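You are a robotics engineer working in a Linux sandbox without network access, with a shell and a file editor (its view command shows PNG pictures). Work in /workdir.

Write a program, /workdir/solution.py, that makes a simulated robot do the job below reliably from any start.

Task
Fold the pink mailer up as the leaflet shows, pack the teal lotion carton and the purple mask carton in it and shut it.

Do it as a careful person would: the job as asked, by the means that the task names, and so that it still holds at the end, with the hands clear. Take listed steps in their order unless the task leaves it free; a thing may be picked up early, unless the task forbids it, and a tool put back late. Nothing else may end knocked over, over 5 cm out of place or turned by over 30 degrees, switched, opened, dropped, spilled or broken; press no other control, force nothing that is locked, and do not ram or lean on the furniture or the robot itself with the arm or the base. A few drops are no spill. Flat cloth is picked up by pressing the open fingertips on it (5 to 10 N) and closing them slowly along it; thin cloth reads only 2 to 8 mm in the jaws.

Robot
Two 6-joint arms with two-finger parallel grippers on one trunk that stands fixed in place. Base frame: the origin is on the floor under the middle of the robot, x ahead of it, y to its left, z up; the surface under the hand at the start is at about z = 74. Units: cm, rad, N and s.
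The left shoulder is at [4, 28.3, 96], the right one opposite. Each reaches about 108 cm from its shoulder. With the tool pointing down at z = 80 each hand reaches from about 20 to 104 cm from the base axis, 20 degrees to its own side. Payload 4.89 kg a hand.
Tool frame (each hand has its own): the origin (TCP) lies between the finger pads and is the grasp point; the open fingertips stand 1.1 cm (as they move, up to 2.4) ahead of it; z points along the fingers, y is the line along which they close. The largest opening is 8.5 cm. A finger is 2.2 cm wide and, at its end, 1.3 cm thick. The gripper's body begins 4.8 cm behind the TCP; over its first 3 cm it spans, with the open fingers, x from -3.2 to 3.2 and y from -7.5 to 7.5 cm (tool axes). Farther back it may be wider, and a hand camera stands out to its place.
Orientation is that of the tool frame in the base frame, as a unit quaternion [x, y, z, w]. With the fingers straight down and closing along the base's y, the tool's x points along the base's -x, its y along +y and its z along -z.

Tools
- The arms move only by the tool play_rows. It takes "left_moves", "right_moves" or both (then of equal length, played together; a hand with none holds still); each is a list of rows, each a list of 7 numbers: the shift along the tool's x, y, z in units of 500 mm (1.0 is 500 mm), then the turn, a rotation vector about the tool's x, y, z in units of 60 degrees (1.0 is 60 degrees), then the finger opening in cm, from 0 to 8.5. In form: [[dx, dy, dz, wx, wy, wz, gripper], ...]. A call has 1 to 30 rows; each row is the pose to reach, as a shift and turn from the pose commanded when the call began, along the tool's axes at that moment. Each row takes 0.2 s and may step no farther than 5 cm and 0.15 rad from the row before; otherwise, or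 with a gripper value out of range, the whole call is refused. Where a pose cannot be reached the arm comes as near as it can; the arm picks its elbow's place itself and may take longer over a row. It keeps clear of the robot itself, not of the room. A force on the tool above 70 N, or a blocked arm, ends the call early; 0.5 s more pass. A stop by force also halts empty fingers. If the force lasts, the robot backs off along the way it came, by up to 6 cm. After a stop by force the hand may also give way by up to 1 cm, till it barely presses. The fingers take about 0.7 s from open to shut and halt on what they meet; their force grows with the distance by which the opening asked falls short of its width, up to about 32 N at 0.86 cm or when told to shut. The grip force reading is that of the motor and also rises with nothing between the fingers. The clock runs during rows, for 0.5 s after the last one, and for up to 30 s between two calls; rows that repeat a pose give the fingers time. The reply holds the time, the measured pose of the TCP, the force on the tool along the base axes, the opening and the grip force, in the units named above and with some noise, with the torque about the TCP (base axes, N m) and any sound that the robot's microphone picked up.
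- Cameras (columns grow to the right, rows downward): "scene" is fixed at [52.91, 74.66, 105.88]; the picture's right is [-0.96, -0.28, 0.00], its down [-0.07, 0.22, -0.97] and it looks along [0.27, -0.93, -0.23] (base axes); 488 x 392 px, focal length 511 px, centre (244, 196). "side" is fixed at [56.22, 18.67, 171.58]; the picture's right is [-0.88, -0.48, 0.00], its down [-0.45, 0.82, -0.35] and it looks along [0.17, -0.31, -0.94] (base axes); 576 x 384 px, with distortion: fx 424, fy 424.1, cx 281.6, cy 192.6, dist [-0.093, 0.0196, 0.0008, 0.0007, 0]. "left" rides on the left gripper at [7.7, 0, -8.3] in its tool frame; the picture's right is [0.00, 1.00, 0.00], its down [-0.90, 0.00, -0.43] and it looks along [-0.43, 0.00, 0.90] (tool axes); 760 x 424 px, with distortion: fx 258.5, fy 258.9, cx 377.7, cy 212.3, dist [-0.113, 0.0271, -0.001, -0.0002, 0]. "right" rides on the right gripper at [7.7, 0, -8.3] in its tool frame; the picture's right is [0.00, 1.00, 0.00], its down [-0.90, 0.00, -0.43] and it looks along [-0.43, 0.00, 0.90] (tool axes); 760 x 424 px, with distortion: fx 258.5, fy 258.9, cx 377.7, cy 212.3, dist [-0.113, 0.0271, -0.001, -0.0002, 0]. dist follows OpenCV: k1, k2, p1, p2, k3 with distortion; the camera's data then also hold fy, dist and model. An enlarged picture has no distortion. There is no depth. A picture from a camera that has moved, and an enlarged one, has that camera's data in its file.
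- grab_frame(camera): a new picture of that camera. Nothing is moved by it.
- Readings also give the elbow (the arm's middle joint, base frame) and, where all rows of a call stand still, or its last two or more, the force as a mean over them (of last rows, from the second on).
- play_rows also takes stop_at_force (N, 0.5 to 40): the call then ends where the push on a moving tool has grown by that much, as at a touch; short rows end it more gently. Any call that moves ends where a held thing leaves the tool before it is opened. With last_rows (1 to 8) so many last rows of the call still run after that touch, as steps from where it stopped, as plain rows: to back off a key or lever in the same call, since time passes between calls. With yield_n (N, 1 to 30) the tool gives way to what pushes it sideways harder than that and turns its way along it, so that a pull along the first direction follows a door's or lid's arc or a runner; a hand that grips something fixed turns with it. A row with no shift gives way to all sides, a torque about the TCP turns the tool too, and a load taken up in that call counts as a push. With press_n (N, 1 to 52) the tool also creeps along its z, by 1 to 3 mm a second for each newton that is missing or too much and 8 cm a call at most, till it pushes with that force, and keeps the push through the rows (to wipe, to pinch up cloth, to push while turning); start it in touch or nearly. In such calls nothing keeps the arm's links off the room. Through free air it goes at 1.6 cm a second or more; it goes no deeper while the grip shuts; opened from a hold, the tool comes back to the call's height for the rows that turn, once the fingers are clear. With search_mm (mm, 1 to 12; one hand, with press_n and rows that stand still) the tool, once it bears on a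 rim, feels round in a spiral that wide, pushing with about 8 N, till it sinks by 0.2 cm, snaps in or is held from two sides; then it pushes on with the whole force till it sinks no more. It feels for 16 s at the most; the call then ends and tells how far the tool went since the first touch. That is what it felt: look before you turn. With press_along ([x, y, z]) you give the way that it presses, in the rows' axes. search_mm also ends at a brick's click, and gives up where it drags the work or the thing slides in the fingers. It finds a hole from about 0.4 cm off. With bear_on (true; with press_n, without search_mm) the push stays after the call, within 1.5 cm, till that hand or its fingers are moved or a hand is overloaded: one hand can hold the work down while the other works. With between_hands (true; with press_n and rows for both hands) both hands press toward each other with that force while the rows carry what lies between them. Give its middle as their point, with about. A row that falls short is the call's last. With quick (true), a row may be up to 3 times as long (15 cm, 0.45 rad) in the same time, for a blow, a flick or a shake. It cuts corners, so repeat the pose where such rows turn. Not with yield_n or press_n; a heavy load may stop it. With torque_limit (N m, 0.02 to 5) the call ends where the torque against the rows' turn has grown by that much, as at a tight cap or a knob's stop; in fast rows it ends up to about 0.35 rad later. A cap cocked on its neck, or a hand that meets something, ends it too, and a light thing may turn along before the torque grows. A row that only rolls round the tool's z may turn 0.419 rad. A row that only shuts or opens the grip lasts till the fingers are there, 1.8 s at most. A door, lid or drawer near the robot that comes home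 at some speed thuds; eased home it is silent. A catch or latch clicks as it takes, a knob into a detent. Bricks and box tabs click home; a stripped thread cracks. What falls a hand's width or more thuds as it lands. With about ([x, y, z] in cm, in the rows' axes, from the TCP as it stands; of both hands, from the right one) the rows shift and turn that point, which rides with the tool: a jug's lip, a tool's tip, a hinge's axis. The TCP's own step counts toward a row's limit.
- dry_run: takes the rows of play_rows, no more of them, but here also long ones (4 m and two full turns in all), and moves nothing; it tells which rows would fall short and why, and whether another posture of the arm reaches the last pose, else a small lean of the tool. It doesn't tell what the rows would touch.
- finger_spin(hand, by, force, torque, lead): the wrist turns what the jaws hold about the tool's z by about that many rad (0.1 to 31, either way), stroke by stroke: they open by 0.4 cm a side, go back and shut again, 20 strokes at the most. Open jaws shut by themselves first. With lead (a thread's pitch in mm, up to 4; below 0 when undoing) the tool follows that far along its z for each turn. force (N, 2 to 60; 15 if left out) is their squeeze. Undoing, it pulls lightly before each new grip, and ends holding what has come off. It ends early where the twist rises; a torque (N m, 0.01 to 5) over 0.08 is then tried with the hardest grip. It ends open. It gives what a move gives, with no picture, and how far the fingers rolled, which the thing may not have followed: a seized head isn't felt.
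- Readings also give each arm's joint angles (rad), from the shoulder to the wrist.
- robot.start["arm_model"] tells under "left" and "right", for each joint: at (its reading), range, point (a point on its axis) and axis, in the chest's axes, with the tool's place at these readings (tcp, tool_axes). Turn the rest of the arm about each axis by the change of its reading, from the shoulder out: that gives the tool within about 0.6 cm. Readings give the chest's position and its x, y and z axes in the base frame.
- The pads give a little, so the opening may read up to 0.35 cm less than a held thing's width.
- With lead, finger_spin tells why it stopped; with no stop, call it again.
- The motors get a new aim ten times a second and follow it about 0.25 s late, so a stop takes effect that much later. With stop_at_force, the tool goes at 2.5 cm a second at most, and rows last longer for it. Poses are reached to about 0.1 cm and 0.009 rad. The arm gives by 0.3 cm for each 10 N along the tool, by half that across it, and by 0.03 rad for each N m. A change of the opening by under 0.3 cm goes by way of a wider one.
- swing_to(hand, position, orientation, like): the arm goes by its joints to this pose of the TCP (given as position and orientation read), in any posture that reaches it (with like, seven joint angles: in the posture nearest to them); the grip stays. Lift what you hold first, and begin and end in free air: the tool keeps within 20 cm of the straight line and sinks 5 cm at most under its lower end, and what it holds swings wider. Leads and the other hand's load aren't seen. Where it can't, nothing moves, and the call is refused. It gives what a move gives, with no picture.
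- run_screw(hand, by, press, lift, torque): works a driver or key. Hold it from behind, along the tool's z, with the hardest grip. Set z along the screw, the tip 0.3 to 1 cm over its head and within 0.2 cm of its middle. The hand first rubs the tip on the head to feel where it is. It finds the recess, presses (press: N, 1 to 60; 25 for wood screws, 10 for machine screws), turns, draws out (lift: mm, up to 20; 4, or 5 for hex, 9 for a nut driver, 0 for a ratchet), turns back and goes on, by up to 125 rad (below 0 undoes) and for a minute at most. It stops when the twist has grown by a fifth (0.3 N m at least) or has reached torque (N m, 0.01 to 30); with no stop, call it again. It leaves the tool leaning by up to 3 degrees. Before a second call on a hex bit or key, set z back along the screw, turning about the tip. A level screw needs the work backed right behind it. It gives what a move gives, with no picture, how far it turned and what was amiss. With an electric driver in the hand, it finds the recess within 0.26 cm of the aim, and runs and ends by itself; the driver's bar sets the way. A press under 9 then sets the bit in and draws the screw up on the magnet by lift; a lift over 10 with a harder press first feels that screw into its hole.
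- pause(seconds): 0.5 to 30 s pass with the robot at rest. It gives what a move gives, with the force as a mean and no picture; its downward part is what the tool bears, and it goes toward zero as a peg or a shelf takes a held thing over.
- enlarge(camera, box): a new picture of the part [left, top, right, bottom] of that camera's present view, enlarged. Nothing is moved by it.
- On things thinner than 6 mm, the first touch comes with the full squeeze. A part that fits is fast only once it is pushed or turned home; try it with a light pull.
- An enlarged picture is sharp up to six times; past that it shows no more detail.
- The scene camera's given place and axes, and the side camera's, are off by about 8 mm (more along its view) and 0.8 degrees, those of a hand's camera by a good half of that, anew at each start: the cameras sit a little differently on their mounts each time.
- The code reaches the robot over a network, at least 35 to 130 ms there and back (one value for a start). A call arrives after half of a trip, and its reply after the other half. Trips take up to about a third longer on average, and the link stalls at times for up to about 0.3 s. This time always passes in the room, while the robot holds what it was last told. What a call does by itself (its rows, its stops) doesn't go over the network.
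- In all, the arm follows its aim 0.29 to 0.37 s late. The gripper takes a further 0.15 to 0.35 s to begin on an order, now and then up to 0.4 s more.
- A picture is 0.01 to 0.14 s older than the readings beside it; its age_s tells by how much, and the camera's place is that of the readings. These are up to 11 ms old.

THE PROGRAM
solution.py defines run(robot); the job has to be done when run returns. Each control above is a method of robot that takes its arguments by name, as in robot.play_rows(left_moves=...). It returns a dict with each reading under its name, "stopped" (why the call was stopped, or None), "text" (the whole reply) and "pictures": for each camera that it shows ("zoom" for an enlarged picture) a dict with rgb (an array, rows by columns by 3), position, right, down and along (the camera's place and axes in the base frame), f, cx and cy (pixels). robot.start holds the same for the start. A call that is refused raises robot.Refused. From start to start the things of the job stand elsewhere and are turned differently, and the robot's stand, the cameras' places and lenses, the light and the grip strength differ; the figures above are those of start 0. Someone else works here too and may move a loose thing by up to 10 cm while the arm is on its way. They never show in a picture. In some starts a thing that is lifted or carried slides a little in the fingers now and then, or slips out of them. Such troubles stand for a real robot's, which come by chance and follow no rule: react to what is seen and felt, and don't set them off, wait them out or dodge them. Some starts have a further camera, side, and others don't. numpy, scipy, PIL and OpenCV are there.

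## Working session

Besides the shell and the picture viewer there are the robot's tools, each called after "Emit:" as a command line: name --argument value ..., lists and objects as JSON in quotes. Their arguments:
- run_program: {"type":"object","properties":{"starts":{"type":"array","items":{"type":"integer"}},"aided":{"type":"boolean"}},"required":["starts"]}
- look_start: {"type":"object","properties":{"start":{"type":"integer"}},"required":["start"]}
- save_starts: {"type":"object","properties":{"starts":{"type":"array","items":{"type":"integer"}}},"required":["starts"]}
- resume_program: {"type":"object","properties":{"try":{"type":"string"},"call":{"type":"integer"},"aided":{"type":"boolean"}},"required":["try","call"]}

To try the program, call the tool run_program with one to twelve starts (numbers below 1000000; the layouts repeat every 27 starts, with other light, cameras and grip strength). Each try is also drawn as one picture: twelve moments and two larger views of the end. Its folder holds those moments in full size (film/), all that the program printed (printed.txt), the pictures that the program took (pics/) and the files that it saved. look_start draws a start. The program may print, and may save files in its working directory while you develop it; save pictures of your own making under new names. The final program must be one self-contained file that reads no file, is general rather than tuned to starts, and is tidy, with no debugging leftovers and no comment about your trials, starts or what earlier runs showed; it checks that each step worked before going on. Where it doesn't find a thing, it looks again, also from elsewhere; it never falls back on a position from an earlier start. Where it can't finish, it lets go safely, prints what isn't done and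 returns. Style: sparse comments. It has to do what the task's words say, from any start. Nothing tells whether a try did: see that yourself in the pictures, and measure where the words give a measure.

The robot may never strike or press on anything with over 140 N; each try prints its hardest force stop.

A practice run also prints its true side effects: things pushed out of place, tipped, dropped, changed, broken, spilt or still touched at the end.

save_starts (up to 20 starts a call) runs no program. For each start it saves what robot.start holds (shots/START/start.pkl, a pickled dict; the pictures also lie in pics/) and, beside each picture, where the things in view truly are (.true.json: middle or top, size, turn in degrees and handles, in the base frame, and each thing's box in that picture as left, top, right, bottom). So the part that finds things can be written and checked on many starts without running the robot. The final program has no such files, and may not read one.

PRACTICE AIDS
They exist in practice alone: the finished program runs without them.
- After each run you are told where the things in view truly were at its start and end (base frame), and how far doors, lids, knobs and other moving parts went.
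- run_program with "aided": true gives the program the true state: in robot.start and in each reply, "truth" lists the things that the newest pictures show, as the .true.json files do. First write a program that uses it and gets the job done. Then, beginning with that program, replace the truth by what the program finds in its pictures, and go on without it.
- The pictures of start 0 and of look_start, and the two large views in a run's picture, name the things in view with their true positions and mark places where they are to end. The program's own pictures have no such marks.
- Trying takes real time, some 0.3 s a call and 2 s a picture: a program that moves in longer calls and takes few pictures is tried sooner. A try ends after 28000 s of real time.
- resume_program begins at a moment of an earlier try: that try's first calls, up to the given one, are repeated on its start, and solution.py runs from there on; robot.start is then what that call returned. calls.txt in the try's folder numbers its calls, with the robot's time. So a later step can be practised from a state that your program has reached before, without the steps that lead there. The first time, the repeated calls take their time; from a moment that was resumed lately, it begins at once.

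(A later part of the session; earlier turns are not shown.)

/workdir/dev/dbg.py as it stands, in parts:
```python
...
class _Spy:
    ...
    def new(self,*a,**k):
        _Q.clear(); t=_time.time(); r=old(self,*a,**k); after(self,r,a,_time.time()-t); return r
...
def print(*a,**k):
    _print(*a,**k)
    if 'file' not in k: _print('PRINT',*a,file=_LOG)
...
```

```bash
cd /workdir; sed -n 481,960p dev/job.py; cat mk.sh mx.sh dev/dbg.py dev/main.py
```

```text
        views = self.look(other)
        if not (self.see_mailer(views, good=.4) and self.see_leaflet(views)):
            raise Trouble('the blank and the stand are not both seen')

    def pull_free(self):
        """One hand holds the blank by the wall opposite the catch and pulls; the other keeps the stand from following."""
        arms, wall = self.arms, self.far_wall()
        self.draw_out(wall)
        if not self.catch():
            return
        side = 1 if self.crease(wall).dir(0, 1, 0)[1] > 0 else -1
        hand = HAND[side]
        self.take_wall(wall, side)
        for _ in range(30):
            self.watch(side)
            at = self.crease(wall).local(arms.fingertips(hand))
            _log('  NOTE held', hand, 't', round(arms.last['time']), at.round(1), 'skew', round(self.skew(wall)), self.catch() and self.crease(wall).local(self.catch_point()).round(1))
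            if not self.catch() or arms.last['time'] > TMAX:
                break
            handle = self.handle(wall).on(side)
            if abs(handle.local(arms.fingertips(hand))[0]) > 2.2:
                self.regrip(handle)
            self.strain(hand, self.set_stop(wall, -side))
        x, y, _ = place_of(self.leaflet).local(MAILER.rim(self.mailer)).T
        gap = max(-y[np.abs(x) < LEAFLET.width / 2 + 2].max(initial=-20) - 1.5, 0)
        shift = vec(np.clip(self.edge + 4 - arms.aim[hand][0][0], 0, gap), 0, 0)
        arms.shift(hand, shift, step=1.5)
        self.mailer.update({wall: 55, 'x': self.mailer['x'] + shift[0]})
        arms.grip(hand, 8)
        arms.shift(hand, 12 * UP)

    def put_leaflet_back(self):
        arms, home = self.arms, {**self.home, 'x': self.home['x'] - 1}
        now, goal = ({HAND[side]: self.on_board(state, 12 * side, self.spot.on(side).tool(-60, 42)) for side in HAND} for state in (self.leaflet, home))
        arms.run({h: [shifted(pose, vec(-5, 0, 10)), shifted(pose, vec(-2, 0, 0))] for h, pose in now.items()})
        arms.move({h: [now[h], pose] for h, pose in goal.items()}, step=.7, stop_at_force=15)
        arms.run({h: [backed(arms.aim[h], 12)] for h in HANDS})
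        self.leaflet = home

    def free_blank(self):
        if not self.catch():
            raise SystemExit('FREE at once')
        try:
            self.pull_free()
        except Trouble as t:
            raise SystemExit(str(t))
        self.see_both()
        raise SystemExit('caught' if self.catch() else 'FREE')

    # Moving the mailer

    def plan_stroke(self, blank, goal):
        """Largest part of the way to the goal that two fingertips pressed on the blank can slide it."""
        start, end, turn = blank.at(*MIDDLE), goal.at(*MIDDLE), wrap(goal.yaw - blank.yaw)
        if np.linalg.norm(end - start) > 5 and abs(turn) > 15:
            turn = 0.
        best = None
        for part in np.linspace(1, .1, 10):
            if abs(turn * part) > 62:
                continue
            way = []
            for t in np.linspace(0, part, 9):
                yaw = blank.yaw + turn * t
                way.append(Place(start + (end - start) * t - rz(yaw) @ MIDDLE, yaw))
            tracks = [np.array([w.at(x, y, CARD) for w in way]) for x, y in PRESS_POINTS]
            tracks = [t for t in tracks if t[:, 0].min() > self.edge + 2.5 and t[:, 0].max() < self.edge + 30]
            for a in [t for t in tracks if all(within_reach(-1, p) for p in t)]:
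                for b in [t for t in tracks if all(within_reach(1, p) for p in t)]:
                    span = np.linalg.norm(a[0] - b[0])
                    score = part * min(span, 34) ** 1.5 + .01 * span
                    if (a - b)[:, 1].min() > 15 and (best is None or score > best[0]):
                        best = score, way, (a, b), turn * part
        if best is None:
            raise Trouble('the blank is out of reach')
        return best[1:]

    def slide(self, goal, exact=True):
        arms, blank = self.arms, place_of(self.mailer)
        way, tracks, turn = self.plan_stroke(blank, goal)
        ways = []
        for side, track in zip(HAND, tracks):
            rolls = np.linspace(-turn / 2, turn / 2, len(track)) * side
            ways.append([against(p, UP, self.spot.on(side).tool(-45, 24, r)) for p, r in zip(track, rolls)])
        arms.both(*([shifted(w[0], 11 * UP)] for w in ways), settle=2)
        if exact:
            self.confirm()
        arms.both(*([shifted(w[0], 2.5 * UP)] for w in ways), step=2.5)
        if arms.move({h: [shifted(w[0], .6 * UP)] for h, w in zip(HANDS, ways)}, step=1, stop_at_force=5):
            raise Trouble('something lies on the blank')
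        if not (arms.move({h: [shifted(w[0], -.75 * UP)] for h, w in zip(HANDS, ways)}, step=.4, settle=1)
                or arms.move({h: [shifted(p, -.75 * UP) for p in w[1:]] for h, w in zip(HANDS, ways)}, step=.8, settle=1)):
            self.mailer.update(state_of(way[-1]))
        arms.run({h: [shifted(arms.aim[h], rise * UP) for rise in (.75, 1.5, 2.8, 11)] for h in HANDS})

    def bring_to_edge(self):
        def in_place():
            blank = self.locate()
            off = blank.origin - self.reversed.origin
            self.see_leaflet(self.views)
            for carton in self.cartons:
                self.see_carton(carton, self.views, 12)
            return abs(wrap(blank.yaw - self.reversed.yaw)) < 6 and abs(off[0]) < 1.5 and abs(off[1]) < 2.5

        def stroke():
            if self.catch(.6):
                self.free_blank()
            self.clear_way()
            self.slide(self.reversed)

        self.free_blank()
        if not in_place():
            self.persist('slide the blank to the edge', stroke, in_place, 8)

    def carry(self):
        """Carry the mailer by its upright tuck flap to where its front wall overhangs the table."""
        arms, box, goal = self.arms, place_of(self.mailer), self.spot
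        side = -1 if box.origin[1] > 0 else 1
        hand, turn = HAND[side], wrap(goal.yaw - box.yaw)
        if abs(turn) > 150 and turn * side > 0:
            turn -= 360 * side
        rolls = [wrap(box.yaw + k) for k in (0, 180)]
        R = rz(min(rolls, key=lambda r: max(abs(r), abs(r + turn)) - .3 * side * r)) @ DOWN
        flap = MAILER.point(self.mailer, 'flap', 0, 26.5)
        arms.go(hand, shifted(arms.aim[hand], 6 * UP), tip(flap + 6 * UP, R, OPEN), tip(flap + 1 * UP, R, OPEN))
        arms.ease(hand, tip(flap - 3.2 * UP, R, OPEN))
        self.pinch(hand)
        held = box.local(arms.aim[hand][0]) * [1, 0, 1] + [0, 5.45, 0]
        way = [(Place(goal.origin, box.yaw + turn * t).at(*held) + 1.2 * UP, rz(turn * t) @ R, SHUT) for t in np.linspace(0, 1, 2 + int(abs(turn) / 16))]
        arms.go(hand, shifted(arms.aim[hand], 1.2 * UP), *way, shifted(way[-1], -1.2 * UP), step=1.6, turn=.1, settle=1, carrying=True)
        self.mailer.update(state_of(goal))
        arms.grip(hand, OPEN)
        arms.shift(hand, 7 * UP)

    def put_in_place(self, depth=3.5, angle=9):
        def in_place():
            off = place_of(self.mailer).origin - self.spot.origin
            return abs(off[0]) < depth and abs(off[1]) < 3.5 and abs(wrap(self.mailer['yaw'] - self.spot.yaw)) < angle

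        if not in_place() and max(abs(self.mailer.get(part, 0)) for part in ('lid', 'flap')) < 15:
            self.persist('carry the mailer into place', self.carry, lambda: self.locate() and in_place(), 4)
        return place_of(self.mailer)

    # Holding

    def pinch(self, hand):
        if not .1 < self.arms.grip(hand, SHUT) < .7:
            raise Trouble('the card is not between the fingers')

    def hold_front(self, side, slack=3., height=2.8, opening=4.5):
        """The hand opposite the working side pinches the front wall and presses the box down."""
        box = self.put_in_place()
        arms, frame, hand = self.arms, box.on(side), HAND[-side]
        pose = (*tip(frame.at(-2.7, -5.15, height), frame.tool(180, 30, -90), 4.5)[:2], opening)
        pose = swung(pose, box.at(0, -5.15, .12), box.dir(1, 0, 0), slack)
        lean = frame.dir(0, -6.1 * cos(min(self.mailer['front'] + slack, 90)), 0)
        arms.go(hand, shifted(backed(pose, 10), frame.dir(0, -1, 0)), shifted(backed(pose, 5), lean), step=2.5)
        arms.ease(hand, shifted(backed(pose, 2), lean), pose)
        self.pinch(hand)
        arms.bear(hand, 14)
        return self.confirm(HAND[side]).on(side)

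    def hold_top(self, side):
        """Two fingertips press on a side wall's outer edge, clear of the lid."""
        arms, frame, hand = self.arms, self.put_in_place().on(side), HAND[side]
        pose = tip(frame.at(9.45, -1.2, 6.2), frame.tool(0, 18, 90), 5)
        arms.go(hand, shifted(pose, frame.dir(4, 0, 8)), shifted(pose, .8 * UP), step=2.5, settle=1)
        arms.bear(hand, 20)
        return self.confirm(HAND[-side]).on(-side)

    def lift_off(self, hand):
        pose = self.arms.aim[hand]
        self.arms.go(hand, shifted(pose, .8 * UP), shifted(pose, 2 * UP), shifted(backed(pose, 6), 8 * UP))

    def let_go(self, hand, opening=4.5, back=9):
        self.arms.grip(hand, opening)
        self.arms.go(hand, backed(self.arms.aim[hand], back), step=2.5)

    # Folding

    def fold_wall(self, wall):
        """Lift the near wall where it overhangs the table and crease it well past upright."""
        arms, side = self.arms, -1 if self.mailer['y'] > 0 else 1
        pusher, holder = HAND[side], HAND[-side]
        length, x, low, overlap, turn = (21.45, -4.5, 56, 2.4, 180) if wall == 'back' else (6.05, -6.3, 35, 1.8, 0)
        frame = Place(place_of(self.mailer).origin, self.mailer['yaw'] - turn, side)
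        hold = against(frame.at(-13.4, 2.3, CARD), UP, frame.tool(180, 56, 90))
        arms.go(holder, shifted(hold, 10 * UP), shifted(hold, 1 * UP), settle=1)
        arms.bear(holder, 22)
        frame = Place(self.confirm(pusher).origin, self.mailer['yaw'] - turn, side)

        def push(angle, radius):
            normal = frame.dir(0, -sin(angle), -cos(angle))
            point = frame.at(x, -5.15 - radius * cos(angle), .12 + radius * sin(angle)) + normal * .12
            return against(point, normal, frame.tool(-90, np.interp(angle, [35, 80, 95, 150], [35, low, low, 35])))

        far = length - overlap + .9
        under = shifted(push(0, far), -(1.45 * overlap + 1.2) * UP)
        before = shifted(under, frame.dir(0, -3.5, 0))
        arms.go(pusher, shifted(before, 14 * UP), before, settle=1)
        arms.ease(pusher, under, short=1.2)
        arms.go(pusher, *[push(a, far) for a in (0, 15, 30, 45, 60, 75, 85)], *[push(a, 4.4) for a in range(90, 140, 8)], step=1.4)
        arms.go(pusher, push(165, 4.4), step=.4)
        arms.wait(10)
        arms.go(pusher, *[push(a, 4.4) for a in np.linspace(165, 70, 6)], backed(push(70, 4.4), 6), step=1.2)
        self.lift_off(holder)

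    def raise_wall(self, wall):
        def fold():
            if wall == 'front':
                self.put_in_place(.7, 4)
            elif not self.mailer.get(wall):
                self.bring_to_edge()
            self.fold_wall(wall)

        def upright():
            ears = {f'{h} {wall} ear': -12 for h in HANDS}
            self.locate(*[{wall: a, **ears} for a in (88, 70, 45)], {wall: 0, **dict.fromkeys(ears, 0)})
            return self.mailer[wall] > 80

        self.persist(f'fold the {wall} wall up', fold, upright)

    def fold_ears(self, frame):
        arms, hand = self.arms, HAND[frame.side]

        def push(end, angle):
            toward, lean, roll, radius, z = (-20, 12, 0, 3.2, 2.4) if end < 0 else (
                np.interp(angle, [45, 75, 110, 145], v) for v in
                ([0, -25, -55, -75], [48, 37, 26, 24], [90, 62, 25, 0], [3.9, 3.7, 3.2, 3.2], [1.9, 2.2, 2.4, 2.4]))
            normal = frame.dir(sin(angle), end * cos(angle), 0)
            point = frame.at(8.49 + radius * cos(angle), end * (5.3 - radius * sin(angle)), z) + normal * .12
            return against(point, normal, frame.tool(toward, lean, roll))

        start = shifted(push(1, -30), frame.dir(0, 2, 0))
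        outside = shifted(start, frame.dir(6, 0, 1))
        arms.go(hand, shifted(outside, frame.dir(4, -6, 6)), outside, start, step=2.5)
        arms.go(hand, *[push(1, a) for a in np.linspace(-30, 158, 13)], step=.8)
        arms.wait(5)
        arms.go(hand, *[push(1, a) for a in (140, 120, 100, 80)], step=.45)
        arms.shift(hand, frame.dir(2.3, 0, 0))
        start = shifted(push(-1, -30), frame.dir(0, -2, 0))
        arms.go(hand, shifted(arms.aim[hand], frame.dir(0, -2, 7)), shifted(start, 7 * UP), start, step=2.5)
        arms.go(hand, *[push(-1, a) for a in np.linspace(-30, 158, 13)], step=.8)
        arms.wait(5)
        arms.go(hand, *[push(-1, a) for a in (140, 120, 100, 80)], step=.45)
        arms.go(hand, shifted(arms.aim[hand], frame.dir(1.5, 0, 0)), shifted(arms.aim[hand], frame.dir(3.5, 0, 7)), step=2)

    def turn_ears_in(self, side):
        def fold():
            self.fold_ears(self.hold_front(side))
            self.let_go(HAND[-side])

        def folded():
            self.locate(*[on_side(side, {'front ear': a, 'back ear': b}) for a in (85, 20) for b in (85, 20)])
            return min(self.mailer[f'{HAND[side]} {wall} ear'] for wall in ('front', 'back')) > 60

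        self.persist(f'fold the {HAND[side]} ears in', fold, folded)

    def right_back_wall(self, frame):
        """Push the lid from behind until the back wall stands upright."""
        arms, hand = self.arms, HAND[frame.side]

        def push(angle):
            normal = frame.dir(0, sin(angle), -cos(angle))
            return against(frame.at(10.8, 5.15 + 11 * cos(angle), 11 * sin(angle)) + normal * .12, normal, frame.tool(0, 50, 90))

        outside = frame.dir(5, 0, 2)
        arms.go(hand, shifted(push(58), outside), push(58), *[push(a) for a in (70, 80, 90, 96)], step=2.5, settle=1)
        arms.go(hand, push(80), shifted(push(80), outside), step=2.5)

    def nudge_ears(self, frame):
        """An ear that has sprung out would jam the rising wall."""
        arms, hand = self.arms, HAND[frame.side]
        for y, z in ((-1.8, 7), (1.8, 0)):
            outside, inside = (against(frame.at(x, y, 2), frame.dir(1, 0, 0), frame.tool(-50, 28)) for x in (11, 7.9))
            arms.go(hand, shifted(outside, frame.dir(z / 3, 0, z)), outside, step=2.5)
            arms.go(hand, inside, step=.8, settle=2)
            arms.go(hand, shifted(inside, frame.dir(1.6, 0, 0)), step=.3)
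        arms.go(hand, outside, shifted(outside, frame.dir(4, -2, 4)))

    def roll_side(self, frame):
        """Raise the side wall, roll its inner wall over and press the tab into its slot."""
        arms, hand, holder = self.arms, HAND[frame.side], HAND[-frame.side]

        def lead(x, z, lean, grip):
            """Pose with the tip of the finger nearer the box at (x, z)."""
            R = rotv(np.cross(UP, frame.dir(1, 0, 0)) * np.radians(lean)) @ frame.tool(-90, 10)
            return tip(frame.at(x, -.6, z) + frame.dir(cos(lean), 0, -sin(lean)) * (grip / 2 + .375), R, grip)
< truncated lines 288-297 >
...cos(angle) + gap * sin(angle)
            return lead(x, z + np.interp(angle, [150, 180], [-.3, .5]), lean, 5.5 if angle < 70 else min(5.5, (9.05 - x) / cos(lean) - .375))

        level = (*arms.pose(holder), SHUT)
        pivot = frame.at(-8.9 if self.mailer.get(holder + ' outer') else -21.5, 0, 0)
        tilt = np.degrees(5.6 / np.linalg.norm(frame.at(21.6, 0, 0) - pivot))
        half, full = (swung(level, pivot, np.cross(frame.dir(1, 0, 0), UP), a) for a in (tilt / 2, tilt))
        under = lead(19.4, 2.1, 45, SHUT)
        outside = shifted(under, frame.dir(5.5, 0, 0))
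        arms.go(hand, shifted(outside, 8 * UP), outside)
        arms.go(holder, half, full, step=.6, settle=1)
        arms.go(hand, under, step=1.5)
        arms.go(holder, half, level, step=.6)
        arms.bear(holder, 16)
        arms.go(hand, *[raising(a) for a in range(20, 91, 10)], step=1.2)
        for part in ((15, 30, 45), (60, 75, 90), (105, 120, 135)):
            arms.go(hand, *[tucking(a) for a in part], step=.5, settle=2)
        for rise in (0, .7, 1.4):
            for part in ((145, 155), (165, 172), (180,)):
                arms.go(hand, *[shifted(tucking(a), rise * UP) for a in part], step=.5, settle=2)
            if arms.grip(hand, .4) < 1.4:
                break
            arms.go(hand, *[shifted(tucking(a), (rise + .7) * UP) for a in (165, 150, 135)], step=.5, settle=2)
        else:
            raise Trouble('the inner wall has not rolled in')
        arms.shift(hand, -1.5 * UP, step=.3, settle=2)
        arms.grip(hand, 3)
        arms.shift(hand, 6.5 * UP, step=2)

    def press_home(self, frame):
        arms, hand = self.arms, HAND[frame.side]
        pose = tip(frame.at(8.45, -.6, 6.4), frame.tool(-90, 10))
        arms.go(hand, shifted(pose, 2 * UP), settle=3)
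        arms.go(hand, shifted(pose, -.85 * UP), step=.4, settle=3)
        arms.go(hand, shifted(pose, 1 * UP), shifted(pose, 7 * UP), step=1.5)

    def lock_side(self, side):
        def roll():
            frame = self.hold_front(side)
            if not self.mailer.get(HAND[-side] + ' outer'):
                self.right_back_wall(frame)
            self.nudge_ears(frame)
            self.roll_side(frame)
            self.let_go(HAND[-side])
            self.press_home(frame)

        def locked():
            others = [(0, 0, 0), (40, 0, 0), (50, 40, 40), (75, 50, 50)]
            self.locate(on_side(side, ROLLED), *[on_side(side, dict(zip(ROLLED, angles))) for angles in others])
            return self.mailer[HAND[side] + ' inner'] == ROLLED['inner'] and self.mailer[HAND[side] + ' outer'] > 85

        self.persist(f'lock the {HAND[side]} side wall', roll, locked)

    def fold_wing(self, frame):
        arms, hand = self.arms, HAND[frame.side]

        def push(angle, radius=4.3):
            normal = frame.dir(sin(angle), cos(angle), 0)
            point = frame.at(7.7 + radius * cos(angle), np.interp(angle, [100, 170], [4.8, 5.6]) - radius * sin(angle), 11.6) + normal * .12
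            toward, lean, roll = (np.interp(angle, [0, 20, 60, 100, 150], v) for v in
                                  ([0, 0, -25, -60, -85], [50, 46, 34, 26, 28], [90, 90, 60, 25, 0]))
            return against(point, normal, frame.tool(toward, lean, roll))

        start = shifted(push(0), frame.dir(0, 2.6, 0))
        outside = shifted(start, frame.dir(5, 0, 2))
        arms.go(hand, shifted(outside, frame.dir(3, -4, 4)), outside, start, step=2.5)
        for part in np.linspace(0, 180, 18).reshape(6, 3):
            arms.go(hand, *[push(a) for a in part], step=.8)
        arms.wait(4)
        out = shifted(push(85), frame.dir(2, 0, 0))
        arms.go(hand, *[push(a) for a in (160, 140, 120, 100, 85)], out, shifted(out, frame.dir(4, -3, 5)), step=1.2)

    def turn_wing_in(self, side):
        name = HAND[side] + ' wing'

        def fold():
            self.fold_wing(self.hold_front(side, -1.5, 3.9, 2.8))
            self.let_go(HAND[-side], 2.5)

        self.persist(f'fold the {name} in', fold, lambda: self.locate(*[{name: a} for a in (96, 60, 25, 0)]) and self.mailer[name] > 84)

    def lid_angle(self):
        return self.mailer['back'] + self.mailer.get('lid', 0) - 90

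    def fold_flap(self, frame):
        arms, hand = self.arms, HAND[frame.side]

        def hold(lid, lean, grip=SHUT):
            y, z = flap_crease(lid) + 2.2 * vec(-sin(lean), cos(lean))
            return (*tip(frame.at(1.5, y, z), frame.tool(-90, lean, 90), 7)[:2], grip)

        lid = max(self.lid_angle(), 0)
        lean = np.clip(lid + self.mailer.get('flap', 0), 0, 75)
        pinch = hold(lid, lean, 7)
        arms.go(hand, shifted(backed(pinch, 8), frame.dir(8, -4, 0)), backed(pinch, 6), step=2.5)
        arms.ease(hand, pinch)
        self.pinch(hand)
        way = [hold(lid + (-13 - lid) * t, lean + (81 - lean) * t) for t in np.linspace(0, 1, 13)]
        arms.go(hand, *way, step=1.5, turn=.1)
        arms.wait(8)
        arms.go(hand, hold(-8, 45), turn=.1)
        self.let_go(hand, 5)

    def shut_lid(self, frame):
        arms, hand = self.arms, HAND[frame.side]

        def jaws(lid, flap=None, lean=0.):
            """One fingertip on the lid behind the flap's crease, the other on the flap or wide open."""
            crease, below, grip = flap_crease(lid), np.interp(lid, [0, 40], [1.3, 2.4]), OPEN
            back = crease + below * vec(sin(lid), -cos(lid)) + .12 * vec(cos(lid), sin(lid))
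            if flap is not None:
                a = lid + flap
                span = back - crease - vec(.12 * cos(a) - 3.4 * sin(a), .12 * sin(a) + 3.4 * cos(a))
                lean, grip = np.degrees(np.arctan2(span[1], span[0])), np.linalg.norm(span)
            y, z = back - grip / 2 * vec(cos(lean), sin(lean))
            return tip(frame.at(0, y, z - np.interp(lid, [20, 50], [0, .45])), frame.tool(-90, lean, 90), grip)

        first = min(self.lid_angle() - 8, 45)
        above = shifted(jaws(first, lean=12), 7.5 * UP)
        arms.go(hand, shifted(above, frame.dir(8, -7, 2)), shifted(above, frame.dir(0, -4, 1)), above, step=2.5)
        arms.ease(hand, jaws(first))
        arms.go(hand, *[jaws(first + (50 - first) * t, lean=-14 * t ** .5) for t in np.linspace(0, 1, 7)], step=.8)
        for part in ((40, 52, 64, 75), (90, 100, 110)):
            arms.go(hand, *[jaws(50, a) for a in part], step=.5, turn=.07, settle=1)
        arms.go(hand, jaws(55, 110), jaws(60, 110), jaws(65, 108), step=.5, turn=.07, settle=1)
        arms.go(hand, jaws(66, lean=20), *[jaws(a, lean=10) for a in (72, 80, 86, 91)], step=.5, turn=.07)
        arms.wait(10)
        arms.go(hand, shifted(arms.aim[hand], 2 * UP), step=1)
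        arms.shift(hand, 12 * UP)

    def right_front_wall(self, frame):
        """The tuck flap spreads the front wall on its way in; push it back against the flap."""
        arms, hand = self.arms, HAND[frame.side]
        outside, home = (against(frame.at(0, y, 4.2), frame.dir(0, -1, 0), frame.tool(-90, 30)) for y in (-8.5, -5.1))
        arms.go(hand, shifted(outside, 7 * UP), outside, step=2.5)
        arms.touch(hand, home, newtons=12, step=.5)
        arms.wait(2)
        arms.go(hand, outside, shifted(outside, 9 * UP), step=1.5)

    def close(self):
        def shut():
            side = -1 if self.mailer['y'] > 0 else 1
            frame = self.hold_top(-side)
            if self.mailer.get('flap', 0) < 30:
                self.fold_flap(frame)
                self.glance(side, *LIDS[1:])
            if self.mailer['flap'] < 30:
                raise Trouble('the tuck flap is not folded')
            self.shut_lid(frame)
            self.glance(side, *LIDS)
            if self.mailer['lid'] > 75:
                self.right_front_wall(frame)
            self.lift_off(HAND[-side])

        self.persist('shut the lid', shut, lambda: self.locate(*LIDS) and self.mailer['lid'] > 75)

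    def steps(self):
        yield 'find the things', self.survey
        for wall in ('back', 'front'):
            yield f'fold the {wall} wall up', lambda: self.raise_wall(wall)
        for side in (1, -1):
            yield f'fold the {HAND[side]} ears in', lambda: self.turn_ears_in(side)
        for side in (-1, 1):
            yield f'lock the {HAND[side]} side wall', lambda: self.lock_side(side)
        for carton in (TEAL, PURPLE):
            yield f'pack the {carton.name}', lambda: self.pack(carton)
        for side in (1, -1):
            yield f'fold the {HAND[side]} wing in', lambda: self.turn_wing_in(side)
        yield 'shut the lid', self.close


def run(robot):
    job = Job(robot)
    steps = job.steps()
    for what, step in steps:
        try:
            step()
        except (Trouble, robot.Refused) as trouble:
            print(f'Stopped: {trouble}. Not done: ' + ', '.join([what] + [later for later, _ in steps]) + '.')
            job.retreat()
            return
    print('The mailer is folded, packed and shut.')
#!/bin/bash
# mk.sh FIRST LAST [job.pkl] -> debug build ; mk.sh final
cd /workdir
if [ "$1" = final ]; then cat dev/core.py dev/see.py dev/job.py > solution.py; else
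cat dev/core.py dev/see.py dev/job.py dev/dbg.py > solution.py
python3 - "$@" >> solution.py <<'P'
import sys,zlib
import os; a=sys.argv; print(f'FIRST,LAST,MAXCALLS={a[1]},{a[2]},{os.environ.get("N",900)}')
print('import zlib; RESUME=zlib.decompress(%r)'%zlib.compress(open(a[3],'rb').read()) if len(a)>3 else 'RESUME=None')
P
fi
python3 -m py_compile solution.py
#!/bin/bash
# mx.sh xK.py -> debug build of steps 0..1 with an experiment appended
cd /workdir; N=${N:-400} ./mk.sh 0 ${LAST:-1} && cat dev/$1 >> solution.py && python3 -m py_compile solution.py


# ---- debug layer
import sys as _sys, pickle as _pickle, time as _time
np.set_printoptions(precision=2, suppress=True, linewidth=170)
_LOG=open('log.txt','w',buffering=1); _T={}; _CALLS=[0]
_SH={'front wall':'F','back wall':'B','lid':'L','tuck flap':'T','right front ear':'rfe','left front ear':'lfe','right back ear':'rbe','left back ear':'lbe','right outer wall':'ro','left outer wall':'lo','right wall top':'rt','left wall top':'lt','right inner wall':'ri','left inner wall':'li','left lid wing':'lw','right lid wing':'rw'}
_ME={'front':'F','back':'B','lid':'L','flap':'T','right front ear':'rfe','left front ear':'lfe','right back ear':'rbe','left back ear':'lbe','right outer':'ro','left outer':'lo','right top':'rt','left top':'lt','right inner':'ri','left inner':'li','left wing':'lw','right wing':'rw'}
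def _log(*a): print(*a,file=_LOG)
def _truth(r):
    t=r.get('truth') or []
    if isinstance(t,dict): t=t.get('things',t)
    return {x['name'].replace('pink mailer ',''):x for x in t}
def _tstr(T):
    m=T.get('pink mailer')
    return (f"{m['centre']} {m['yaw']:.0f} t{m['tilt']:.0f} " if m else '')+' '.join(f"{s}={T[k]['now']:.0f}" for k,s in _SH.items() if k in T and abs(T[k]['now'])>.9)
def _cstr(T): return ' '.join(f"{k[:4]}{v['centre']}{v['yaw']:.0f}t{v['tilt']:.0f}" for k,v in T.items() if 'carton' in k)
def _where():
    f=_sys._getframe(2)
    while f and not isinstance(f.f_locals.get('self'),Job): f=f.f_back
    return f'{f.f_code.co_name}:{f.f_lineno}' if f else '?'
class _Spy:
    def __init__(s,r): s._r=r; s.start=r.start; s.Refused=r.Refused
    def __getattr__(s,n):
        def call(**k):
            if _CALLS[0]>MAXCALLS: raise SystemExit('call limit')
            _CALLS[0]+=1; r=getattr(s._r,n)(**k); T=_truth(r)
            if n=='grab_frame': _T.update(T)
            elif n=='dry_run': _log(f'#{_CALLS[0]} dry',_where(),*k,r['text'][:110].replace('\n',' '))
            elif n!='enlarge':
                w=_where(); f=' '.join(f"{h[0]}F{np.round(r.get(h+'_mean force',r[h+'_ft_force']),0)}g{r[h+'_opening']:.2f}" for h in HANDS)
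                z=' '.join(f"{h[0]}{np.round(r[h+'_position'],1)}" for h in HANDS if h+'_moves' in k)
                _log(f"#{_CALLS[0]} t{r['time']:.0f} {w} {z} {f} | {_tstr(T)}",_cstr(T) if w[:3] in('pic','par','put') else '',r.get('heard') or '',('STOP '+r['stopped'][:90]) if r['stopped'] else '',*[x[:60] for x in r if 'reach' in x])
            return r
        return call
_fit=fit; _Q=[]
def fit(shape,views,guess,spread,*a,**k):
    st,q=_fit(shape,views,guess,spread,*a,**k); _Q.append(round(float(q),2)); return st,q
def _mstr(m): return f"[{m['x']:.2f} {m['y']:.2f}] {wrap(m['yaw']):.1f} "+' '.join(f"{s}={m[k]:.0f}" for k,s in _ME.items() if abs(m.get(k,0))>.9)
def _wrap(name,after):
    old=getattr(Job,name)
    def new(self,*a,**k):
        _Q.clear(); t=_time.time(); r=old(self,*a,**k); after(self,r,a,_time.time()-t); return r
    setattr(Job,name,new)
def _m(self,r,a,dt):
    _log(f'  SEE {r} n{len(a[0])} q{_Q} {dt:.1f}s',_mstr(self.mailer),'\n   TRUE',_tstr(_T))
def _c(self,r,a,dt):
    c=self.cartons[a[0]]; t=_T.get(a[0].name,{})
    _log(f"  SEE {a[0].colour} {r} q{_Q} [{c['x']:.2f} {c['y']:.2f}] {c['yaw']:.1f} TRUE",t.get('centre'),t.get('yaw'))
_wrap('see_leaflet',lambda s,r,a,dt:_log('  LEAF',r,_Q,s.leaflet and _mstr(s.leaflet),s.catch() and np.round(s.catch(),1))); _wrap('see_mailer',_m); _wrap('see_carton',_c)
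_wrap('survey',lambda s,r,a,dt:_log('  SURVEY',_Q,_mstr(s.mailer),'edge',round(s.edge,2),'centre',s.spot.origin[1],*[c.mount for c in s.cameras.values()]))
_print=print; _NP=[0]
def print(*a,**k):
    _print(*a,**k)
    if 'file' not in k: _print('PRINT',*a,file=_LOG)
def _save(job,k):
    d={n:v for n,v in job.__dict__.items() if n in('top','mailer','edge','clutter','leaflet','home')}
    d['cams']={h:(c.mount,c.white) for h,c in job.cameras.items()}; d['cartons']={c.colour:v for c,v in job.cartons.items()}
    d['spot']=job.spot and (job.spot.origin,job.reversed.origin); _pickle.dump(d,open(f'job{k}.pkl','wb'))
_run=run
def run(robot):
    steps=Job.steps
    def some(job):
        if RESUME:
            d=_pickle.loads(RESUME); cams=d.pop('cams'); job.__dict__.update(d)
            for h,(m,w) in cams.items(): job.cameras[h].mount,job.cameras[h].white=m,w
            job.cartons={c:d['cartons'][c.colour] for c in (TEAL,PURPLE) if c.colour in d['cartons']}
            job.spot,job.reversed=Place(d['spot'][0],-90),Place(d['spot'][1],90); job.locate()
        for k,(what,step) in enumerate(steps(job)):
            if FIRST<=k<=LAST:
                _save(job,k); _log(f'=== step {k} {what} after call {_CALLS[0]}'); yield what,step
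        _save(job,LAST+1)
    Job.steps=some
    _run(_Spy(robot))

def run(robot):
    j=Job(robot); j.edge=53; j.centre=-4; A=j.arms
    j.let_go('left'); j.stand_by()
    for side in (1,-1):
        snap(A,[62,-4,82],110,'scene'); b=j.find_blank()
        j.hold_front(b,side,-1.5); j.fold_wing(b,side)
        j.let_go(HAND[-side]); j.stand_by()
    snap(A,b.origin+8*UP,110,'scene'); b=j.find_blank()
    j.hold_top(b,-1); j.fold_flap(b,1); j.shut_lid(b,1)
    A.go('left',shifted(A.aim['left'],UP),shifted(A.aim['left'],8*UP),step=1); j.stand_by(); A.wait(10)
    snap(A,b.origin+8*UP,110,'scene'); snap(A,b.origin,50); note(A,'end')
```

```bash
cd /workdir; ls runs | tail -40; for s in 0 4 13 14 17 18 23; do echo "--- $s"; grep -m3 "TRUE" runs/059_start$s/log.txt | cut -c1-200; grep -m2 "LEAF" runs/059_start$s/log.txt | cut -c1-200; done; ls runs/059_start18 runs/059_start18/pics | head -60; cat runs/059_start18/printed.txt | head -30
```

```text
054_start14
054_start17
054_start18
054_start22
054_start23
054_start4
054_start6
055_start0
055_start13
055_start17
055_start18
055_start22
055_start4
056_start0
056_start13
056_start14
056_start17
056_start18
056_start4
057_start0
057_start13
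057_start14
057_start17
057_start18
057_start22
057_start4
058_start0
058_start13
058_start14
058_start17
058_start18
058_start23
058_start4
059_start0
059_start13
059_start14
059_start17
059_start18
059_start23
059_start4
--- 0
  SEE teal True q[0.0, 0.81] [76.84 20.39] 16.0 TRUE [76.9, 20.4, 74.9] -165.0
  SEE purple True q[0.0, 0.64] [69.40 -34.91] 158.1 TRUE [69.4, -35.1, 74.9] -21.0
   TRUE [62.0, -5.3, 74.2] -58 t1 lbe=1
  LEAF True [0.88] [100.24 -0.56] -88.5  [-4.2  3.5]
  LEAF True [0.9] [84.20 0.83] -86.1  [-4.4  3.8]
--- 4
  SEE teal True q[0.0, 0.88] [73.26 35.25] 82.5 TRUE [73.1, 35.2, 74.9] -97.0
  SEE purple True q[0.0, 0.96] [79.82 -31.31] 82.4 TRUE [79.9, -31.2, 74.9] 82.0
   TRUE [70.0, -4.5, 74.2] -18 t1 B=-1
  LEAF True [0.84] [92.62 -15.94] -88.8  [-5.5  3.2]
  LEAF True [0.92] [87.73 -15.84] -86.3  [-5.2  4.6]
--- 13
  SEE teal True q[0.0, 0.76] [69.35 29.08] 116.9 TRUE [69.3, 29.1, 74.9] -63.0
  SEE purple True q[0.0, 0.96] [77.21 -27.66] 150.3 TRUE [77.3, -27.7, 74.9] -30.0
   TRUE [63.7, -0.5, 74.2] -137 t0 
  LEAF True [0.86] [97.29 9.88] -90.0  [14.9  5.1]
  LEAF True [0.91] [85.03 5.80] -101.3  [14.9  5.4]
--- 14
  SEE teal True q[0.0, 0.85] [88.36 36.04] 137.2 TRUE [88.4, 36.0, 74.9] -43.0
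  SEE purple True q[0.0, 0.82] [98.97 -16.46] -4.2 TRUE [98.8, -16.2, 74.9] -4.0
   TRUE [80.4, 17.9, 74.2] 154 t0 lo=1
  LEAF True [0.81] [99.34 12.43] -98.5  [2.3 3.7]
  LEAF True [0.97] [96.92 12.09] -98.9  [2.1 4.6]
--- 17
  SEE teal True q[0.0, 0.8] [70.14 39.91] 86.7 TRUE [70.0, 39.8, 74.9] -93.0
  SEE purple True q[0.0, 0.79] [67.28 -12.87] 132.9 TRUE [67.3, -12.7, 74.9] -46.0
   TRUE [68.4, 14.5, 74.3] -78 t1 L=-1
  LEAF True [0.88] [95.20 -0.27] -102.6  [-12.7   7.8]
  LEAF True [0.89] [85.44 0.74] -99.4  [-12.7   7.7]
--- 18
  SEE teal True q[0.0, 0.76] [72.81 18.63] 151.1 TRUE [72.8, 18.6, 74.9] -29.0
  SEE purple True q[0.0, 0.77] [70.05 -33.55] -5.3 TRUE [70.1, -33.6, 74.9] -5.0
   TRUE [76.1, -14.8, 74.3] -17 t1 F=1 B=-2 rfe=1 rt=1
  LEAF True [0.88] [98.66 -3.23] -87.8  [16.3  2.4]
  LEAF True [0.97] [94.95 -3.42] -86.1  [15.3  2.1]
--- 23
  SEE teal True q[0.0, 0.74] [70.47 45.98] 67.4 TRUE [70.3, 46.1, 74.9] 68.0
  SEE purple True q[0.0, 0.8] [67.88 -4.37] 51.6 TRUE [67.7, -4.5, 74.9] -128.0
   TRUE [62.1, 20.7, 74.3] -141 t1 rbe=1 ro=1
  LEAF True [0.79] [101.90 7.98] -90.2  [-2.3  1.4]
  LEAF True [0.81] [83.84 6.81] -89.3  [-7.7  0.4]
runs/059_start18:
calls.txt
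film
film.png
job0.pkl
job1.pkl
log.txt
pics
printed.txt
solution.py

runs/059_start18/pics:
000_left.json
000_left.png
000_right.json
000_right.png
000_scene.json
000_scene.png
000_side.json
000_side.png
002_left.json
002_left.png
003_right.json
003_right.png
006_left.json
006_left.png
007_right.json
007_right.png
010_left.json
010_left.png
011_right.json
011_right.png
021_left.json
021_left.png
023_right.json
023_right.png
033_left.json
033_left.png
034_right.json
034_right.png
037_left.json
037_left.png
038_right.json
038_right.png
051_right.json
051_right.png
069_right.json
069_right.png
094_right.json
094_right.png
110_right.json
110_right.png
120_right.json
120_right.png
129_right.json
129_right.png
139_right.json
139_right.png
149_right.json
149_right.png
caught
```

```bash
cd /workdir; python3 t9.py; ls -la m.png; cat tl.sh; cat t9.py | head -40
```

```text
-rw-r--r-- 1 agent agent 73323 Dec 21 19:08 m.png
#!/bin/bash
# tl.sh RUN starts... -> short experiment log
r=$1; shift; for s in "$@"; do echo == $s; grep -h "TIP\|LEAF\|NOTE\|STOP\|PRINT" /workdir/runs/${r}_start$s/log.txt | python3 -c "
import sys,os,numpy as np
for l in sys.stdin:
    l=' '.join(l.split())
    if l.startswith('TIP'):
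        p=l[4:].split(' | '); k=sorted(set(np.linspace(0,len(p)-1,int(os.environ.get('K',9))).astype(int))); print('  TIP',len(p),' | '.join(p[i] for i in k))
    elif 'STOP' in l: print('  ',' '.join(l.split()[:3]),l[l.index('STOP'):][:90])
    else: print(l[:120])
"; done
exec(open('vt.py').read())
import pickle
L=pickle.load(open('leaflets.pkl','rb')); ims=[]
def px(p): return (int(200-p[1]*3.4), int(290-(p[0]-40)*3.4))
for s in (0,4,6,13,14,17,18,21,22,23):
    T=things(s); m=T['pink mailer']; st=dict(x=m['centre'][0],y=m['centre'][1],z=74,yaw=m['yaw']); e,o=layout(s)
    im=np.full((300,400,3),255,np.uint8); cv2.line(im,px((e,-60)),px((e,60)),(0,0,0))
    c=MAILER.corners(st)
    for k,f in enumerate(MAILER.first):
        n=MAILER.first[k+1] if k+1<len(MAILER.first) else len(c)
        cv2.polylines(im,[np.array([px(p) for p in c[f:n]])],True,(220,60,120))
    b=place_of(L[s]); cv2.polylines(im,[np.array([px(b.at(*p,0)) for p in ((-21,0),(21,0),(21,14),(-21,14))])],True,(0,0,200))
    for ca,col in ((TEAL,(0,150,150)),(PURPLE,(120,0,200))):
        t=T[ca.name]; cv2.fillPoly(im,[np.array([px(p) for p in ca.corners(dict(x=t['centre'][0],y=t['centre'][1],z=74,yaw=t['yaw']))[:4]])],col)
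    cv2.circle(im,px((e+12.3,o-53)),22,(90,90,90)); cv2.circle(im,px((e+20,o+47)),12,(90,90,90))
    cv2.putText(im,f"{s} e{e} over{e-c[:,0].min():.1f} L{L[s]['x']:.0f} {L[s]['yaw']:.0f}",(5,15),0,.5,(0,0,0)); ims.append(im)
tile(ims,4)
```

View /workdir/m.png

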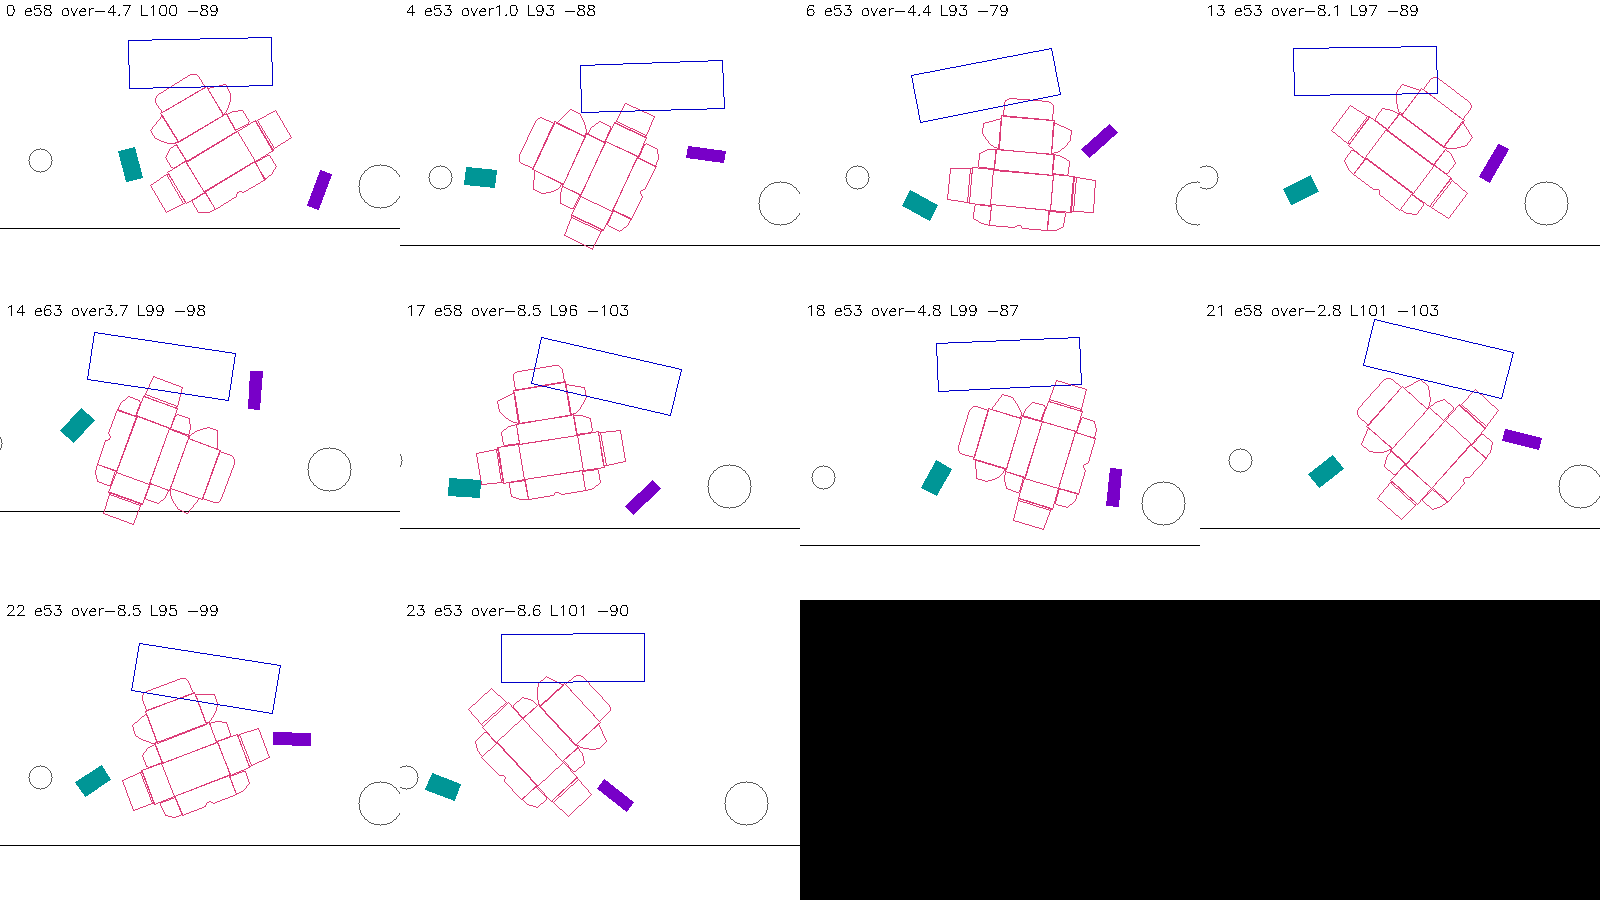

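View /workdir/runs/059_start18/film.png

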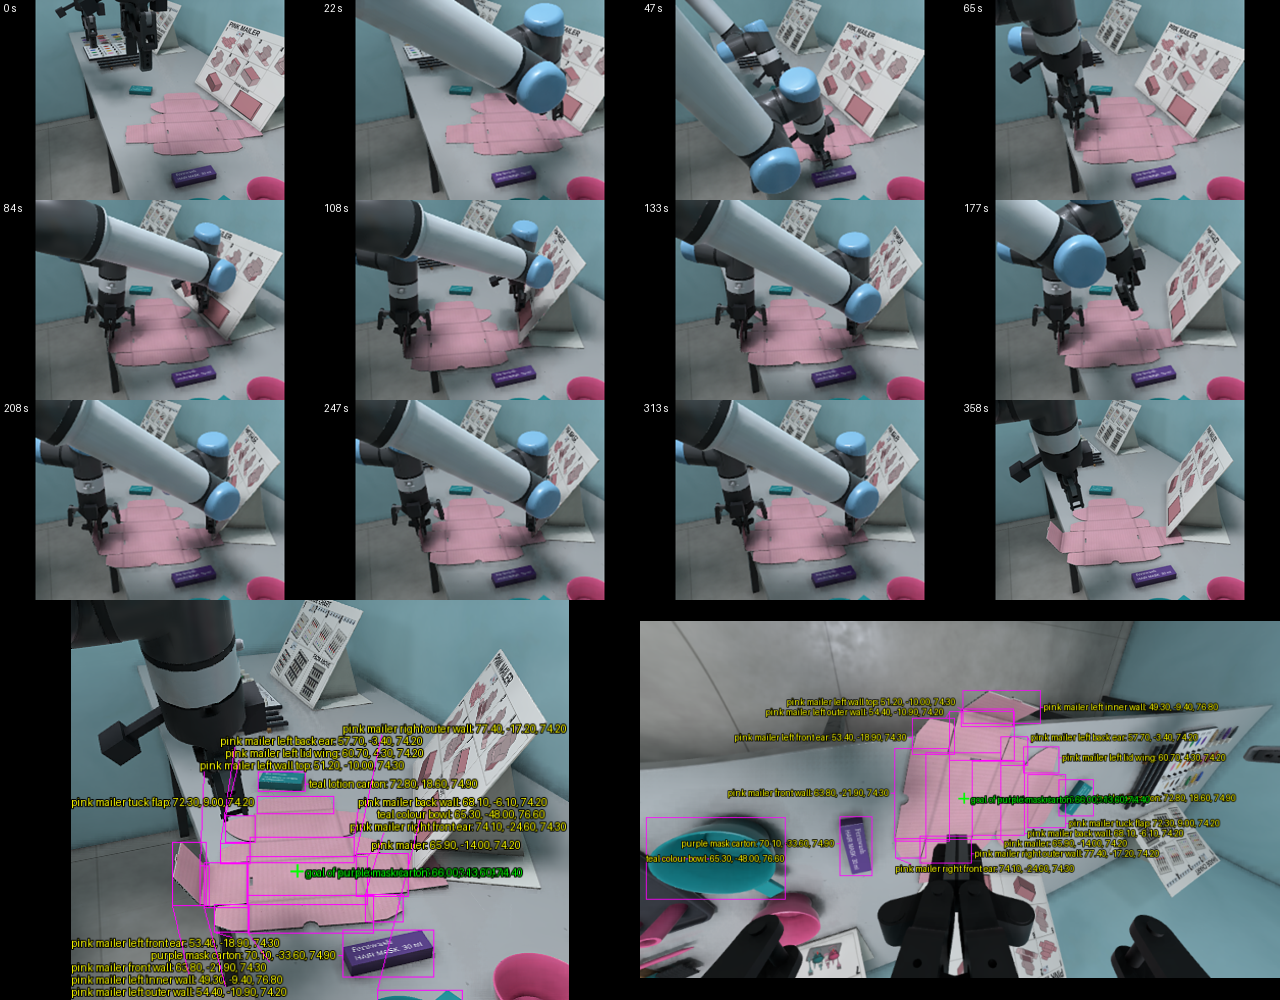

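```bash
cd /workdir; ls runs/059_start18/film; python3 -c "
from PIL import Image
import glob
fs=sorted(glob.glob('runs/059_start18/film/*'))
print([ (f,Image.open(f).size) for f in fs[-4:]])
"
```

```text
00_0s.png
01_22s.png
02_47s.png
03_65s.png
04_84s.png
05_108s.png
06_133s.png
07_177s.png
08_208s.png
09_247s.png
10_313s.png
11_358s.png
[('runs/059_start18/film/08_208s.png', (640, 400)), ('runs/059_start18/film/09_247s.png', (640, 400)), ('runs/059_start18/film/10_313s.png', (640, 400)), ('runs/059_start18/film/11_358s.png', (640, 400))]
```

```bash
cd /workdir; python3 -c "
from PIL import Image
a=Image.open('runs/059_start18/film/11_358s.png').crop((380,130,620,340)).resize((720,630),Image.LANCZOS)
b=Image.open('runs/059_start18/film/05_108s.png').crop((380,130,620,340)).resize((720,630),Image.LANCZOS)
m=Image.new('RGB',(1440,630)); m.paste(a,(0,0)); m.paste(b,(720,0)); m.save('m.png')
"
```

```text
(no output)
```

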